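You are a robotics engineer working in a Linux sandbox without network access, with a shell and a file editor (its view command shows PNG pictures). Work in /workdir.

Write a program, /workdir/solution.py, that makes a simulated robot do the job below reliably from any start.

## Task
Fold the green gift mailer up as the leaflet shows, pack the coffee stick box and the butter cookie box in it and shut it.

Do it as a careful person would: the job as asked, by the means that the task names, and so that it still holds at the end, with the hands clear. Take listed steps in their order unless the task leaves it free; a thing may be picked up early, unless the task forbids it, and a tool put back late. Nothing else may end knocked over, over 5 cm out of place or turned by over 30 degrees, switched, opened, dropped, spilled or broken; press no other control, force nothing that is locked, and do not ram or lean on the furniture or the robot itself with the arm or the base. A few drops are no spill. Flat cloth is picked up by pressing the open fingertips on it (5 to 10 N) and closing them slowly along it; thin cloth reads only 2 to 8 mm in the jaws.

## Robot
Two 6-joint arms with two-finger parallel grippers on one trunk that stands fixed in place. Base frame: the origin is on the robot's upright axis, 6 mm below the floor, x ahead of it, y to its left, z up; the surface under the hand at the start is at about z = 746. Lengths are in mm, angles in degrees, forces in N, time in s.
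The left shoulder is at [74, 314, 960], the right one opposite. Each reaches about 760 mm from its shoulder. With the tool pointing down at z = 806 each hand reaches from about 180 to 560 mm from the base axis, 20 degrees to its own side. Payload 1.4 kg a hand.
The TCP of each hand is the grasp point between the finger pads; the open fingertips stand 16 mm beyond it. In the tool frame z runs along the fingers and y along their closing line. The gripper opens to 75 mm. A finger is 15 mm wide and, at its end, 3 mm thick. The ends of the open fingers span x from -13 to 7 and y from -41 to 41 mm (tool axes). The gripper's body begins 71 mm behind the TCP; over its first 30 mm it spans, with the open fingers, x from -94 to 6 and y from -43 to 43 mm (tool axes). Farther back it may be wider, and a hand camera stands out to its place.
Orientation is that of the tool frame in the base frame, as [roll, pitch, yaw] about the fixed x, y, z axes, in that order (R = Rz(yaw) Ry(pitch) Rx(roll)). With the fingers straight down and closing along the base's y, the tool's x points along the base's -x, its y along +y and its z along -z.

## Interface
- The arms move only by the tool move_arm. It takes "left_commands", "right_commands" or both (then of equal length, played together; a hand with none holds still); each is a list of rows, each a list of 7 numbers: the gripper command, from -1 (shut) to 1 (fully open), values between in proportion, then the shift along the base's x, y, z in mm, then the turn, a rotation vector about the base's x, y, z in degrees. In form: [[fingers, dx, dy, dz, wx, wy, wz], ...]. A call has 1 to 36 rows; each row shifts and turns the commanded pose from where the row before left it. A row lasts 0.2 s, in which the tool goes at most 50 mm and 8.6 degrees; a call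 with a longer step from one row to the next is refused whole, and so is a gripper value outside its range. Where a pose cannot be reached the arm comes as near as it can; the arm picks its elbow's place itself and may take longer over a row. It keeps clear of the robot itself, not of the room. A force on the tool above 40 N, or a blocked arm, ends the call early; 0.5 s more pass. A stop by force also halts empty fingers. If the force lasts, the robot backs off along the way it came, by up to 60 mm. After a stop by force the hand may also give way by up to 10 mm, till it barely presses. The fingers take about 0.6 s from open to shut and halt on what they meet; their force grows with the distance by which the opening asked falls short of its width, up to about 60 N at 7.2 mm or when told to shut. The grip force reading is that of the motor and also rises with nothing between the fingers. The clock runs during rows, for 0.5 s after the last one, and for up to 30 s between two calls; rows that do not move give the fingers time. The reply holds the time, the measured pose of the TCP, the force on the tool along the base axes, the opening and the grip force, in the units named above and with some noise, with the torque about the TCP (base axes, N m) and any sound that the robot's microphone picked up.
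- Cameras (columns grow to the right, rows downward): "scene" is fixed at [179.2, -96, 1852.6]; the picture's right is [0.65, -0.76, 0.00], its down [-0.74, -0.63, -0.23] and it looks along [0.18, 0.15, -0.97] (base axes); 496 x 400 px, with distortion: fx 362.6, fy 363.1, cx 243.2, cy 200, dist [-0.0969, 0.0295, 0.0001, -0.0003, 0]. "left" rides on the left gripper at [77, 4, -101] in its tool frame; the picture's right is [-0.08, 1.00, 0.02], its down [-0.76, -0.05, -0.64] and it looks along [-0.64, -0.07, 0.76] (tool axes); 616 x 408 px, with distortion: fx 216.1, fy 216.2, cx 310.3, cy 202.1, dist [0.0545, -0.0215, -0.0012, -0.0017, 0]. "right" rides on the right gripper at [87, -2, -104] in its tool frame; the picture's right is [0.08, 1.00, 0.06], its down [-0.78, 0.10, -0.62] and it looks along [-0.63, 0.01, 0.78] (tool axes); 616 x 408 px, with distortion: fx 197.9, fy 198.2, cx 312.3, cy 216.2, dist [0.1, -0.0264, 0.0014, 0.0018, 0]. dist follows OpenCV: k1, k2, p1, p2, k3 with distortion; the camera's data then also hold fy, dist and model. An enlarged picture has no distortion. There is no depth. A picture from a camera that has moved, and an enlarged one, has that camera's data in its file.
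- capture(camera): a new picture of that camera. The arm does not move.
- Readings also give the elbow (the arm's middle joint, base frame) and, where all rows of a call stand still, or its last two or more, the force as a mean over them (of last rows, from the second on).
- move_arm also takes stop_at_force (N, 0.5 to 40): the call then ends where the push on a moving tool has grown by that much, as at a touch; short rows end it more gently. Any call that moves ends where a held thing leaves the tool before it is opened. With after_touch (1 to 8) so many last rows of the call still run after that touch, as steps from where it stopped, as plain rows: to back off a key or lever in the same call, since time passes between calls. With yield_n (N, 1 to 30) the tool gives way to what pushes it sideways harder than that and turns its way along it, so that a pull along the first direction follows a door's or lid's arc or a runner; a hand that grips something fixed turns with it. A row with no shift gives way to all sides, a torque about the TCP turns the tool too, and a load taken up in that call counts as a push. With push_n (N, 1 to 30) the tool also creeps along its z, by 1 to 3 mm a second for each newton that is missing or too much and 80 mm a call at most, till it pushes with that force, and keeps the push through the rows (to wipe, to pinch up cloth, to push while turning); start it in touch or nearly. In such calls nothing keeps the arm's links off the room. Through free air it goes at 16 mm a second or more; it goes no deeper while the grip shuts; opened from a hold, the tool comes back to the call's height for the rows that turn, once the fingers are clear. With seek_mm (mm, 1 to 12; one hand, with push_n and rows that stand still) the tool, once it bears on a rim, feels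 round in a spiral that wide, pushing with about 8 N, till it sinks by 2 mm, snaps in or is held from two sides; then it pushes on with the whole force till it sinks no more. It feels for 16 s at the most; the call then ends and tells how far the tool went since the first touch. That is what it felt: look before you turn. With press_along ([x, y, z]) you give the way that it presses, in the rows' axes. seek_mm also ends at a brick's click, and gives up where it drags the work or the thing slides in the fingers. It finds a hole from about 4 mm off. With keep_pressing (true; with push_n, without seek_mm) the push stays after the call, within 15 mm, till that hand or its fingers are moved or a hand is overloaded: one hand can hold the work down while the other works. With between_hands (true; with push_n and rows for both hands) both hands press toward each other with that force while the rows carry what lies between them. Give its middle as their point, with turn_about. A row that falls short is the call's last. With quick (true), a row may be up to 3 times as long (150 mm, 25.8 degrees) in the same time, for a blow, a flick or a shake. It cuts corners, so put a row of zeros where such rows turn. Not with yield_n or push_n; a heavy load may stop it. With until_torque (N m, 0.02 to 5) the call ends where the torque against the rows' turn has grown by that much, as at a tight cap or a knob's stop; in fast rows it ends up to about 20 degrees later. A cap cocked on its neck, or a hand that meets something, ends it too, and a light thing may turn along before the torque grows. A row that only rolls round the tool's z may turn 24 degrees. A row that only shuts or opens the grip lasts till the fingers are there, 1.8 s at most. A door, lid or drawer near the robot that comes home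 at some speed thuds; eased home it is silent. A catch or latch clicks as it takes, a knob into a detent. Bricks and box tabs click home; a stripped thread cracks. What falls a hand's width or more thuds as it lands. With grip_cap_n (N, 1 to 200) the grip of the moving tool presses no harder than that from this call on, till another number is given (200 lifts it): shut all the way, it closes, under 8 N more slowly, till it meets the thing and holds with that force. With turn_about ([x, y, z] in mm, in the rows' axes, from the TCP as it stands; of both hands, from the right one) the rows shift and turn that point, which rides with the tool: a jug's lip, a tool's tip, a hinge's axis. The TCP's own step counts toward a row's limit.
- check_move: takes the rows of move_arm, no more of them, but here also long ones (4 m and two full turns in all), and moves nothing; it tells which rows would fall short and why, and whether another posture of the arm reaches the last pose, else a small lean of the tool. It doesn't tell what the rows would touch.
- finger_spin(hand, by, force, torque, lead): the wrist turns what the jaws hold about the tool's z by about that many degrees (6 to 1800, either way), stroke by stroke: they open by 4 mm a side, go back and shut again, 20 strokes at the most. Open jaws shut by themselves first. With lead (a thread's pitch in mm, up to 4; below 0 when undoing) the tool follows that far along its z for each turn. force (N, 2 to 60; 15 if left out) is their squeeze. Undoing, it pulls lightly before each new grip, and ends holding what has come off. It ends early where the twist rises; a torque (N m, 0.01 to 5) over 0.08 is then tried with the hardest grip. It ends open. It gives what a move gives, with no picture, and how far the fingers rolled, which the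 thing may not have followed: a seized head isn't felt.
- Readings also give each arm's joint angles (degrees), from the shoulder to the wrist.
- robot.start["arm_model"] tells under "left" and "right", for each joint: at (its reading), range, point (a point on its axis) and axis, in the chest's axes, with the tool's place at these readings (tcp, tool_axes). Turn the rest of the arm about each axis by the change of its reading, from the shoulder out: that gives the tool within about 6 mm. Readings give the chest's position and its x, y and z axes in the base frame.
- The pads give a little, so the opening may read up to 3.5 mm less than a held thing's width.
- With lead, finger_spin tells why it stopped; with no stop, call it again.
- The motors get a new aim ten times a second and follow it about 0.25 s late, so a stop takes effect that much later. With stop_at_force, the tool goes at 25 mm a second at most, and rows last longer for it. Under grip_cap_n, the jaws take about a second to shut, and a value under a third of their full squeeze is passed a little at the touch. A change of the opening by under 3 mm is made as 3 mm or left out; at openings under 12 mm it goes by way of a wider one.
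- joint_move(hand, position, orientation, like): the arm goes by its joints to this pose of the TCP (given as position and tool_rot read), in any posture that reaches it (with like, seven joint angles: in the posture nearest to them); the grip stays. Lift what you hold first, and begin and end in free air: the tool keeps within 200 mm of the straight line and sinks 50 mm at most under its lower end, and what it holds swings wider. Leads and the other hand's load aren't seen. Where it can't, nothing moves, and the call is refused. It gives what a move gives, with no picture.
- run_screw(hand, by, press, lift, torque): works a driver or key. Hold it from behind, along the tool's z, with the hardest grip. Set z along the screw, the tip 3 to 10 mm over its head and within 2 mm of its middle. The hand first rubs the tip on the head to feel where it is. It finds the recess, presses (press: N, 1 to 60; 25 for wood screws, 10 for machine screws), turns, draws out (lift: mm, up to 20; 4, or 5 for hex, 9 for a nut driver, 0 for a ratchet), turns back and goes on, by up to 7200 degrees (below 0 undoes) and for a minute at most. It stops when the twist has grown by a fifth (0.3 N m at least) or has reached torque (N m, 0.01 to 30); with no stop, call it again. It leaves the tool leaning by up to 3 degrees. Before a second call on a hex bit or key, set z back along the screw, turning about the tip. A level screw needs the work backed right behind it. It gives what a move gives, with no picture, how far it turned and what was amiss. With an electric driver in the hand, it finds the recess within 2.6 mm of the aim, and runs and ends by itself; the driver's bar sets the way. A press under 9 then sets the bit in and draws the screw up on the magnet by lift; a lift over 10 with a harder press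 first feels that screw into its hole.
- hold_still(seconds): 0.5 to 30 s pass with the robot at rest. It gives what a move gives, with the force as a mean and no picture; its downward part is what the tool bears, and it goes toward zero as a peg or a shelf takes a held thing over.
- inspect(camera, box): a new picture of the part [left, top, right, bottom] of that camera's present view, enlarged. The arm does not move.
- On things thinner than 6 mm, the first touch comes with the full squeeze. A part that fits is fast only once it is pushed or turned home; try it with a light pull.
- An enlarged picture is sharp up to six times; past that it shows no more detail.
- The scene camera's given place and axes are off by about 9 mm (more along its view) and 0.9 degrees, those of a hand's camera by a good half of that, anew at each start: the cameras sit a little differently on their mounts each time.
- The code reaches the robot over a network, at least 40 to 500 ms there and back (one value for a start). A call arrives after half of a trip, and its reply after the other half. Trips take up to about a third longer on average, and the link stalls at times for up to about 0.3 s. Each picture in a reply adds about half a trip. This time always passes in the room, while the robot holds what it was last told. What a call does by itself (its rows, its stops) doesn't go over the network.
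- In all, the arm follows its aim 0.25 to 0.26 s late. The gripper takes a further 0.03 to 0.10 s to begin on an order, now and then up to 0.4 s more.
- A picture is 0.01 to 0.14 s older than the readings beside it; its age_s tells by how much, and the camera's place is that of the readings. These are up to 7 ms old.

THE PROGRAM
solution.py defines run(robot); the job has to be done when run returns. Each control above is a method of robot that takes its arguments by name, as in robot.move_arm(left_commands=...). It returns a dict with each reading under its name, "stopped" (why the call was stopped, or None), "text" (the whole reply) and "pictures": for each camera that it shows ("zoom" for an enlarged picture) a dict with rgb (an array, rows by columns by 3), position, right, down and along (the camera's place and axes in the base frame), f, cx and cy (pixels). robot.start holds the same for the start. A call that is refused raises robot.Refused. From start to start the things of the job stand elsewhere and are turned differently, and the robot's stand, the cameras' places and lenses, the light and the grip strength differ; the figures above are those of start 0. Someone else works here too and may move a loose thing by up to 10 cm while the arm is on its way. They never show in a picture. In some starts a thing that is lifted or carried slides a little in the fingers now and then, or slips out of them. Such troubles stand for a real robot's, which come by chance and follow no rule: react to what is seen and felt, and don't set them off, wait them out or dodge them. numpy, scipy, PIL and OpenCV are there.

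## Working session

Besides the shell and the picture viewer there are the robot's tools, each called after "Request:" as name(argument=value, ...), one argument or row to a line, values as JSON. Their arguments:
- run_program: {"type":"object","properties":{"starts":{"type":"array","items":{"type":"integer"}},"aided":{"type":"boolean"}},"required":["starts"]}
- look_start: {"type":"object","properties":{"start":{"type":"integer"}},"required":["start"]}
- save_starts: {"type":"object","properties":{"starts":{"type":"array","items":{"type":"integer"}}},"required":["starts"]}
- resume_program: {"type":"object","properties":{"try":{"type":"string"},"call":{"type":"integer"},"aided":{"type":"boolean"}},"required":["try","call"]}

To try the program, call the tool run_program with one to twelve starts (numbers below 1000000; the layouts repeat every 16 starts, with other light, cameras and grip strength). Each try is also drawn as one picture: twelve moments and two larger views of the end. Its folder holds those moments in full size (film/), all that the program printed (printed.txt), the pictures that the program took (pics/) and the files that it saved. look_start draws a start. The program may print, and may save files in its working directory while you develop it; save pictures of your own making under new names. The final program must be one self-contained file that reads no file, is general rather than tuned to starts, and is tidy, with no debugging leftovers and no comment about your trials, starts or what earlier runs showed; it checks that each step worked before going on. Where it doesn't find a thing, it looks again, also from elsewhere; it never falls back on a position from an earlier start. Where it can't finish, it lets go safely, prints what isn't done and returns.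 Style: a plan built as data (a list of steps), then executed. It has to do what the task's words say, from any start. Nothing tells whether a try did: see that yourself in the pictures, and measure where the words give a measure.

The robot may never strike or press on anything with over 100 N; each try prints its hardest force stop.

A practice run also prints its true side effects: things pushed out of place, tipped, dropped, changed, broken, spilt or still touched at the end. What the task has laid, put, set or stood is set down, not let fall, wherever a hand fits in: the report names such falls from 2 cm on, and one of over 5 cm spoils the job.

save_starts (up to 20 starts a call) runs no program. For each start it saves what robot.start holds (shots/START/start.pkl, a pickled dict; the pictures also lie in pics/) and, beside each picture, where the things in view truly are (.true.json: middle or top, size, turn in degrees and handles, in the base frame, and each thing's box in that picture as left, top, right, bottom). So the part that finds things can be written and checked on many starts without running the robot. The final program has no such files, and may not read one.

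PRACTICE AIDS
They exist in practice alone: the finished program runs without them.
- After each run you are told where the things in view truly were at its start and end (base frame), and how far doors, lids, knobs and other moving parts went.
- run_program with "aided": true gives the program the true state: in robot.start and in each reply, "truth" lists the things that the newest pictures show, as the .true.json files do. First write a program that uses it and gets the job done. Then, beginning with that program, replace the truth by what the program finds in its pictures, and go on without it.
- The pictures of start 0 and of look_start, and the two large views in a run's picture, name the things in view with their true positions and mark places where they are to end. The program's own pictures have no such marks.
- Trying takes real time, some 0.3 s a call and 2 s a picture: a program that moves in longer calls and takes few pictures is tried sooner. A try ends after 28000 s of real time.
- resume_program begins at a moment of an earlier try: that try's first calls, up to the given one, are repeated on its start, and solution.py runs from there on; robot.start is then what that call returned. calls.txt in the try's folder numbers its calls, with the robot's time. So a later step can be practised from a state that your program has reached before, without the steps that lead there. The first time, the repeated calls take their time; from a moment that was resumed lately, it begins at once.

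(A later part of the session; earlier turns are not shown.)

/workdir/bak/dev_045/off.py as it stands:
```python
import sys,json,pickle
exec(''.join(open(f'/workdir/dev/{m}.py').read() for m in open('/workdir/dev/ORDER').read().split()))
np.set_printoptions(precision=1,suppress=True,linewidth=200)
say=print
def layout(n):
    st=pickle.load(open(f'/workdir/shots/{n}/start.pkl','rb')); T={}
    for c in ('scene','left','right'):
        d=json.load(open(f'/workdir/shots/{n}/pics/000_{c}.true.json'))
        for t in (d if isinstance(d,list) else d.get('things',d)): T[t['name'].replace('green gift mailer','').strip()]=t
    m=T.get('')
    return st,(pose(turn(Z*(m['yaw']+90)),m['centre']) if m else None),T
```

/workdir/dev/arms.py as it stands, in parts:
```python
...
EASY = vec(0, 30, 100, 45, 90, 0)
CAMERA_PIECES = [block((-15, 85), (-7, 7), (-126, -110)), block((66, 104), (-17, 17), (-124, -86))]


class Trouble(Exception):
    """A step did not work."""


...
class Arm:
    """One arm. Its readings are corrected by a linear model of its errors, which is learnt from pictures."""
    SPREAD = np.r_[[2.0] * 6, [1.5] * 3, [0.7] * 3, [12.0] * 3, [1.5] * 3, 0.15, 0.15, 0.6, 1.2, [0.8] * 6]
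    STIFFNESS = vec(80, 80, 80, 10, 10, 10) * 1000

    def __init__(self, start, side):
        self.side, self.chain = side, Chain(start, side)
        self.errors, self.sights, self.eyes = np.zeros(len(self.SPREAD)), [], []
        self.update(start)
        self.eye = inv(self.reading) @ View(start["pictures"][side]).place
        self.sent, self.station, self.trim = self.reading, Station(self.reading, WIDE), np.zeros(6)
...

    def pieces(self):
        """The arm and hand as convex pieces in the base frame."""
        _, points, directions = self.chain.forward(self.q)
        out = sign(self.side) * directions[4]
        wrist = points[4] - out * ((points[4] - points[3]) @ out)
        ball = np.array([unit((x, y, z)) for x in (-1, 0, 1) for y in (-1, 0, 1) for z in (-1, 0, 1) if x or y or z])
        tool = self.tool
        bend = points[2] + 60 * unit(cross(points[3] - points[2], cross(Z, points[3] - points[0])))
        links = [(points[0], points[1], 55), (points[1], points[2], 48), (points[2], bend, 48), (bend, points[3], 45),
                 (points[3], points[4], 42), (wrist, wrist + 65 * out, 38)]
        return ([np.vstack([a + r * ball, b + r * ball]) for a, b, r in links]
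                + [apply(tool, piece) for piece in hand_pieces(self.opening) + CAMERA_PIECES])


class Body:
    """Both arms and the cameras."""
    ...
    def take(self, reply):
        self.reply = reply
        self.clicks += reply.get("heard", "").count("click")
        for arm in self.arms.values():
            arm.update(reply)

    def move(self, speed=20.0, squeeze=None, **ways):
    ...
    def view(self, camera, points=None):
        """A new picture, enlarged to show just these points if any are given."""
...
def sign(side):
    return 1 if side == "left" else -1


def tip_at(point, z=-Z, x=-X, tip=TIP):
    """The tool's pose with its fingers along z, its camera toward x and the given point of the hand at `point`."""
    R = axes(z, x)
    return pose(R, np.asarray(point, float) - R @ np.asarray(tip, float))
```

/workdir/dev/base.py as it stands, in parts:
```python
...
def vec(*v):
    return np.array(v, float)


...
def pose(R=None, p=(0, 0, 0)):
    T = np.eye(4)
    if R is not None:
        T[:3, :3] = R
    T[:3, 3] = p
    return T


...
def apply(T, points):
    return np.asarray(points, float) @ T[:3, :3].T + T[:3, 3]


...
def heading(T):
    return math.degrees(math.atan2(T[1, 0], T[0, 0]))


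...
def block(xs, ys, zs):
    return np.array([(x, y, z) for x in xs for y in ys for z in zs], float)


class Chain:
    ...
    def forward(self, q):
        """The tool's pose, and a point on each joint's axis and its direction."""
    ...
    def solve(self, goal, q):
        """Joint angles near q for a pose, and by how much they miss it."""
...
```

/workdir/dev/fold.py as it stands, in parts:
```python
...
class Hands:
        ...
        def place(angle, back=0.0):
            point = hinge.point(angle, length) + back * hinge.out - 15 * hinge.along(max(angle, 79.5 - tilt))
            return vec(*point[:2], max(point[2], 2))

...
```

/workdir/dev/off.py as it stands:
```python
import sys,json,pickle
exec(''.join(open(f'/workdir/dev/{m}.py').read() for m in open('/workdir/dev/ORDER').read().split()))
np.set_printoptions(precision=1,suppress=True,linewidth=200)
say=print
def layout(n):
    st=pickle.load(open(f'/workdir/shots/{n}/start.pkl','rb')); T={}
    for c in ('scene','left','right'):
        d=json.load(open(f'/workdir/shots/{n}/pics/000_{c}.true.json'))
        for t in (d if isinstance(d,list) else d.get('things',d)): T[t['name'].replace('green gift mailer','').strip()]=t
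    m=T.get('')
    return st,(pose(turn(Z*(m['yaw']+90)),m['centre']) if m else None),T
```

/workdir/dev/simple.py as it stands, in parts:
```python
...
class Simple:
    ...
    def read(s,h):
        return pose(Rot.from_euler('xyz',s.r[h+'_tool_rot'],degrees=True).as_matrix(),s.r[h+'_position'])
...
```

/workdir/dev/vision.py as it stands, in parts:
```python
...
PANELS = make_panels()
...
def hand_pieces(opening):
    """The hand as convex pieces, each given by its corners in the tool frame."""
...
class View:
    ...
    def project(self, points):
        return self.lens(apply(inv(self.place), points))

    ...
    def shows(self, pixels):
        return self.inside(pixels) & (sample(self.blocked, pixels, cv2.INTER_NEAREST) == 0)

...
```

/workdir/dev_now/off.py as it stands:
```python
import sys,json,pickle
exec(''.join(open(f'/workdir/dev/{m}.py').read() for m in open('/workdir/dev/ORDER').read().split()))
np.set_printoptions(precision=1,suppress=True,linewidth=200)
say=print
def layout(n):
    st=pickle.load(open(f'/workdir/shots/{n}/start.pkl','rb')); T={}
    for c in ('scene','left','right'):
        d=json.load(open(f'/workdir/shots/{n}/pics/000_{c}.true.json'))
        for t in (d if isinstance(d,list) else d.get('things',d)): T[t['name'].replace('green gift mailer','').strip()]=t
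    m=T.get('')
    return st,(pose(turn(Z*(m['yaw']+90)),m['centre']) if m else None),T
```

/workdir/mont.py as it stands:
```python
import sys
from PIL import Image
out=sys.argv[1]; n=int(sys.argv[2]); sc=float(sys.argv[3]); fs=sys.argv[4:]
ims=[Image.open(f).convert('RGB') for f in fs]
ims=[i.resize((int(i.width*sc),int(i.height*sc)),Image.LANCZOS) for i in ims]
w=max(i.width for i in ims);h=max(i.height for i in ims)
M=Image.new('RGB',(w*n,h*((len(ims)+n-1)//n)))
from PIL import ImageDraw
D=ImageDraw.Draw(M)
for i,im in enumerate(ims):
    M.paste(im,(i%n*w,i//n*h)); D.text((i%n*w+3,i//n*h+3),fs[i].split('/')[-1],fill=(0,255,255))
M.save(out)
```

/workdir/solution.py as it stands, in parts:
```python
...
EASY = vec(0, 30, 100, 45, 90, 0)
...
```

View /workdir/pics/m.png

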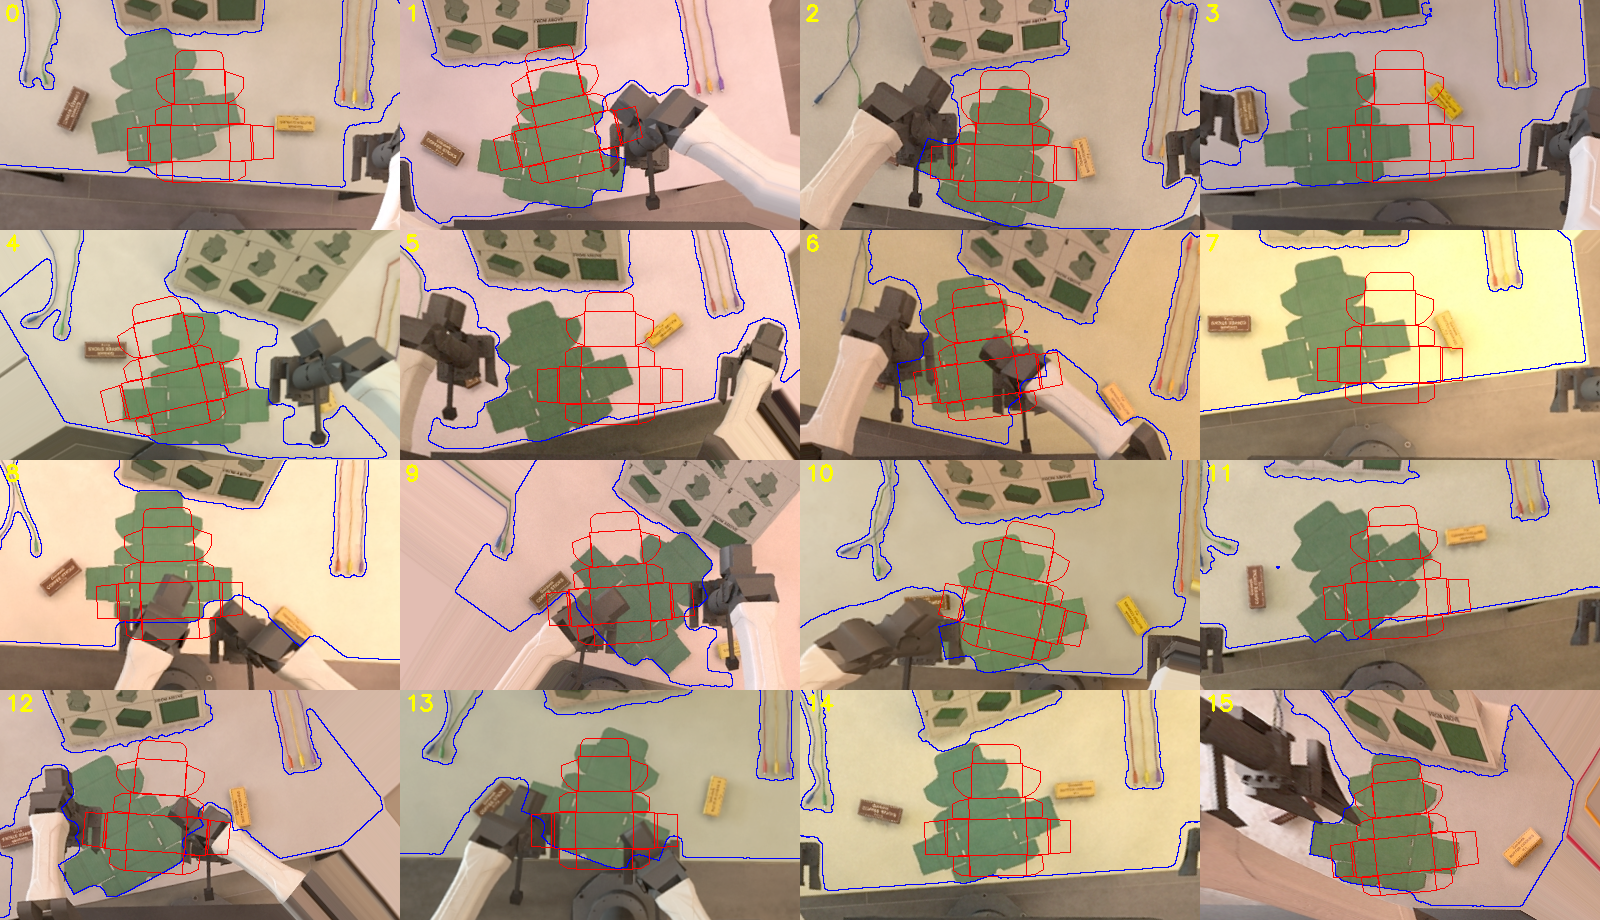

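```bash
cd /workdir && cat > /tmp/p1.py <<'E'
exec(open('/workdir/dev/off.py').read())
def say(*a): pass
for m in range(48):
    st,_,_=layout(m); _,P0,T=layout(m%16)
    class R: start=st
    b=Body(R); v=b.cameras['scene']; out=[]
    pts=apply(P0,np.vstack([p.points[p.cut] for p in PANELS.values()]))
    W=apply(pose(p=(392,0,744)),np.vstack([p.points[p.cut] for p in PANELS.values()]))
    for park in ((250,480,930),(170,520,930),(120,560,900),(230,400,1080)):
        v.blocked[:]=0
        for a in b.arms.values():
            a.q,miss=a.chain.solve(tip_at(vec(*park)*(1,sign(a.side),1)),EASY); a.reading=a.chain.forward(a.q)[0]
            v.block(a.pieces(),5)
        out.append((round(miss),round(v.shows(v.project(pts)[None]).mean(),2),round(v.shows(v.project(W)[None]).mean(),2)))
    if min(out[0][1:])<0.97: print(m,v.place[:3,3],v.size,*[[float(x) for x in o] for o in out])
print(np.array([layout(m)[0]['pictures']['scene']['position'] for m in range(48)]).round().T)
print(np.array([[*layout(m)[1][:3,3],heading(layout(m)[1])] for m in range(16)]).round().T)
E
python3 /tmp/p1.py
```

```text
15 [   4.7 -696.5 1373.9] [496. 400.] [0.0, 0.87, 0.88] [0.0, 0.54, 0.53] [0.0, 0.13, 0.14] [99.0, 0.82, 0.86]
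34 [-292.5 1195.2 1802.6] [496. 400.] [0.0, 0.25, 0.28] [0.0, 0.19, 0.15] [0.0, 0.16, 0.32] [100.0, 0.53, 0.52]
35 [-224.9 1147.5 1247.1] [496. 400.] [0.0, 0.95, 0.7] [0.0, 0.82, 0.49] [0.0, 0.55, 0.07] [99.0, 1.0, 0.89]
[[ 179.  138.  120.  226.  193.   96.  125.  301.  339.  263.  332.  251.  146.  402.  238.    5.  223.  253.  208.  212.  189.  192.  116.  236.  202.  407.  311.  235.   90.  216.  329.  186.
   328.  251. -292. -225.  137.  229.  203.  205.  359.   48.  201.  140.  268.  383.  137.   67.]
 [ -96.  218.  -60. -102.  290. -250.  -21.  215.  225.  -51. -412.  134.   29.  -88.  103. -696. -115.   -0. -181. -119.    4.  318.  -84.  305.   16.  201. -248.  -52.   63. -286.  -95.  263.
   107.  187. 1195. 1148. -120. -164.  143.  218.  201.  192. -229. -480.  -90. -392.  -92. -151.]
 [1853. 1742. 1776. 1768. 1807. 2093. 1834. 1906. 1786. 1803. 1730. 1866. 2107. 1792. 1854. 1374. 1737. 1742. 1738. 1761. 1798. 1856. 1824. 1838. 1795. 1754. 1789. 1866. 1808. 1845. 1861. 1781.
  1858. 1798. 1803. 1247. 1800. 1777. 1846. 2209. 1792. 2116. 1754. 1622. 1825. 1774. 1813. 1747.]]
[[480. 332. 324. 380. 328. 351. 420. 476. 474. 396. 347. 467. 348. 454. 403. 372.]
 [100. 165.  22. 197.  38. 111.  94. 193. 123. -95. -35. 121. 222.  33.  41.  36.]
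 [747. 749. 738. 740. 740. 746. 749. 747. 734. 751. 750. 732. 751. 734. 750. 750.]
 [ 12.  -8. -19.   7.   0.  21.   7.  13.   0. -46.  13.  37.  27. -21.  20.  -7.]]
```

```bash
cd /workdir && cat > /tmp/p1.py <<'E'
exec(open('/workdir/dev/off.py').read())
def say(*a): pass
for m in (15,34,35,43):
    st,_,_=layout(m); _,P0,T=layout(m%16)
    class R: start=st
    b=Body(R); v=b.cameras['scene']; out=[]
    pts=apply(P0,np.vstack([p.points[p.cut] for p in PANELS.values()]))
    W=apply(pose(p=(392,0,744)),np.vstack([p.points[p.cut] for p in PANELS.values()]))
    for park in ((250,480,930),(330,480,930),(400,500,930),(430,450,900),(260,330,930),(210,400,900),(350,580,900)):
        v.blocked[:]=0
        for a in b.arms.values():
            a.q,miss=a.chain.solve(tip_at(vec(*park)*(1,sign(a.side),1)),EASY); a.reading=a.chain.forward(a.q)[0]
            v.block(a.pieces(),5)
        out.append((round(miss),round(v.shows(v.project(pts)[None]).mean(),2),round(v.shows(v.project(W)[None]).mean(),2)))
    print(m,v.place[:3,3],*[[float(x) for x in o] for o in out])
E
python3 /tmp/p1.py; python3 mont.py pics/m.png 3 1 shots/15/pics/000_scene.png shots/34/pics/000_scene.png shots/35/pics/000_scene.png
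```

```text
15 [   4.7 -696.5 1373.9] [0.0, 0.87, 0.88] [0.0, 0.6, 0.69] [0.0, 0.37, 0.44] [0.0, 0.4, 0.46] [0.0, 0.62, 0.5] [0.0, 0.51, 0.45] [0.0, 0.34, 0.37]
34 [-292.5 1195.2 1802.6] [0.0, 0.25, 0.28] [0.0, 0.51, 0.41] [0.0, 0.61, 0.57] [0.0, 0.61, 0.55] [0.0, 0.33, 0.5] [0.0, 0.13, 0.16] [0.0, 0.59, 0.5]
35 [-224.9 1147.5 1247.1] [0.0, 0.95, 0.7] [0.0, 0.98, 0.84] [0.0, 1.0, 0.88] [0.0, 1.0, 0.88] [0.0, 1.0, 0.84] [0.0, 0.86, 0.66] [0.0, 0.95, 0.88]
43 [ 139.9 -479.6 1622.5] [0.0, 1.0, 0.99] [0.0, 1.0, 0.84] [0.0, 1.0, 0.91] [0.0, 1.0, 0.83] [0.0, 1.0, 0.58] [0.0, 1.0, 0.97] [0.0, 1.0, 0.99]
```

View /workdir/pics/m.png

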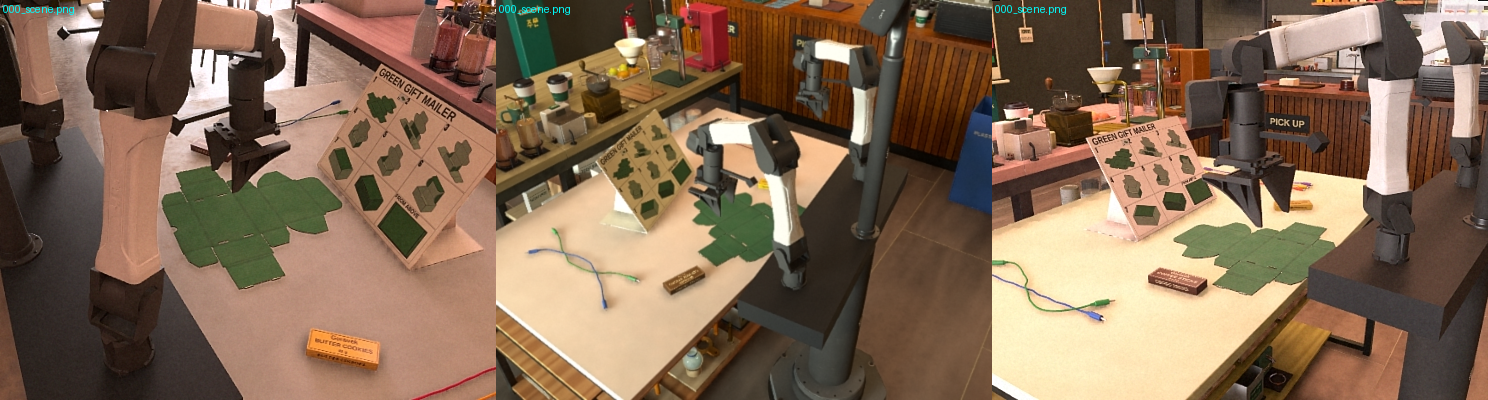

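```bash
cd /workdir && python3 - <<'E'
import re
p='dev/arms.py'; s=open(p).read()
s=s.replace('''    def pieces(self):
        """The arm and hand as convex pieces in the base frame."""
        _, points, directions = self.chain.forward(self.q)
''','''    def pieces(self, tool):
        """The arm and hand as convex pieces in the base frame, with the tool at this pose."""
        _, points, directions = self.chain.forward(self.chain.solve(tool, self.q)[0])
''').replace('''        tool = self.tool
        bend =''','''        bend =''').replace("links = [(points[0], points[1], 55)","links = [(points[0] - 70 * Z, points[1], 55)")
s=s.replace('''        for arm in self.arms.values():
            view.block([apply(arm.tool, piece) for piece in hand_pieces(arm.opening)] if arm is own else arm.pieces(), 5)
''','''        view.block([apply(own.tool, piece) for piece in hand_pieces(own.opening)] if own else [SHOULDER_BEAM], 5)
        for arm in self.arms.values():
            if arm is not own:
                view.block(arm.pieces(arm.tool), 5)
''')
s=s.replace('''

class Trouble''','''SHOULDER_BEAM = block((-50, 160), (-400, 400), (800, 850))


class Trouble''',1).replace("(-124, -86))]SHOULDER","(-124, -86))]\nSHOULDER")
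s=s.replace("[12.0] * 3","[18.0] * 3")
open(p,'w').write(s)
E
sed -n 1,14p dev/arms.py
cat > /tmp/p2.py <<'E'
exec(open('/workdir/dev/off.py').read())
ims=[]
for m in (15,34,35):
    st,_,_=layout(m)
    class R: start=st
    b=Body(R); v=b.cameras['scene']
    print(b.arms['left'].chain.forward(b.arms['left'].q)[1][:2])
    v.block([SHOULDER_BEAM],5)
    for a in b.arms.values(): v.block(a.pieces(a.tool),5)
    im=v.rgb.copy(); im[cv2.morphologyEx(v.blocked,cv2.MORPH_GRADIENT,np.ones((2,2)))>0]=(0,255,255); ims.append(im[...,::-1])
cv2.imwrite('pics/m.png',np.hstack(ims))
E
python3 /tmp/p2.py
```

```text
# ---------------------------------------------------------------- the arms

TIP = vec(0, 0, 16)
WIDE = 75.0
EASY = vec(0, 30, 100, 45, 90, 0)
CAMERA_PIECES = [block((-15, 85), (-7, 7), (-126, -110)), block((66, 104), (-17, 17), (-124, -86))]
SHOULDER_BEAM = block((-50, 160), (-400, 400), (800, 850))


class Trouble(Exception):
    """A step did not work."""

[[ 60.  300.1 919.2]
 [ 76.5 311.4 960.1]]
[[ 60.1 300.  919. ]
 [ 79.1 293.8 959.9]]
[[ 60.  300.1 919.1]
 [ 71.7 316.3 960. ]]
```

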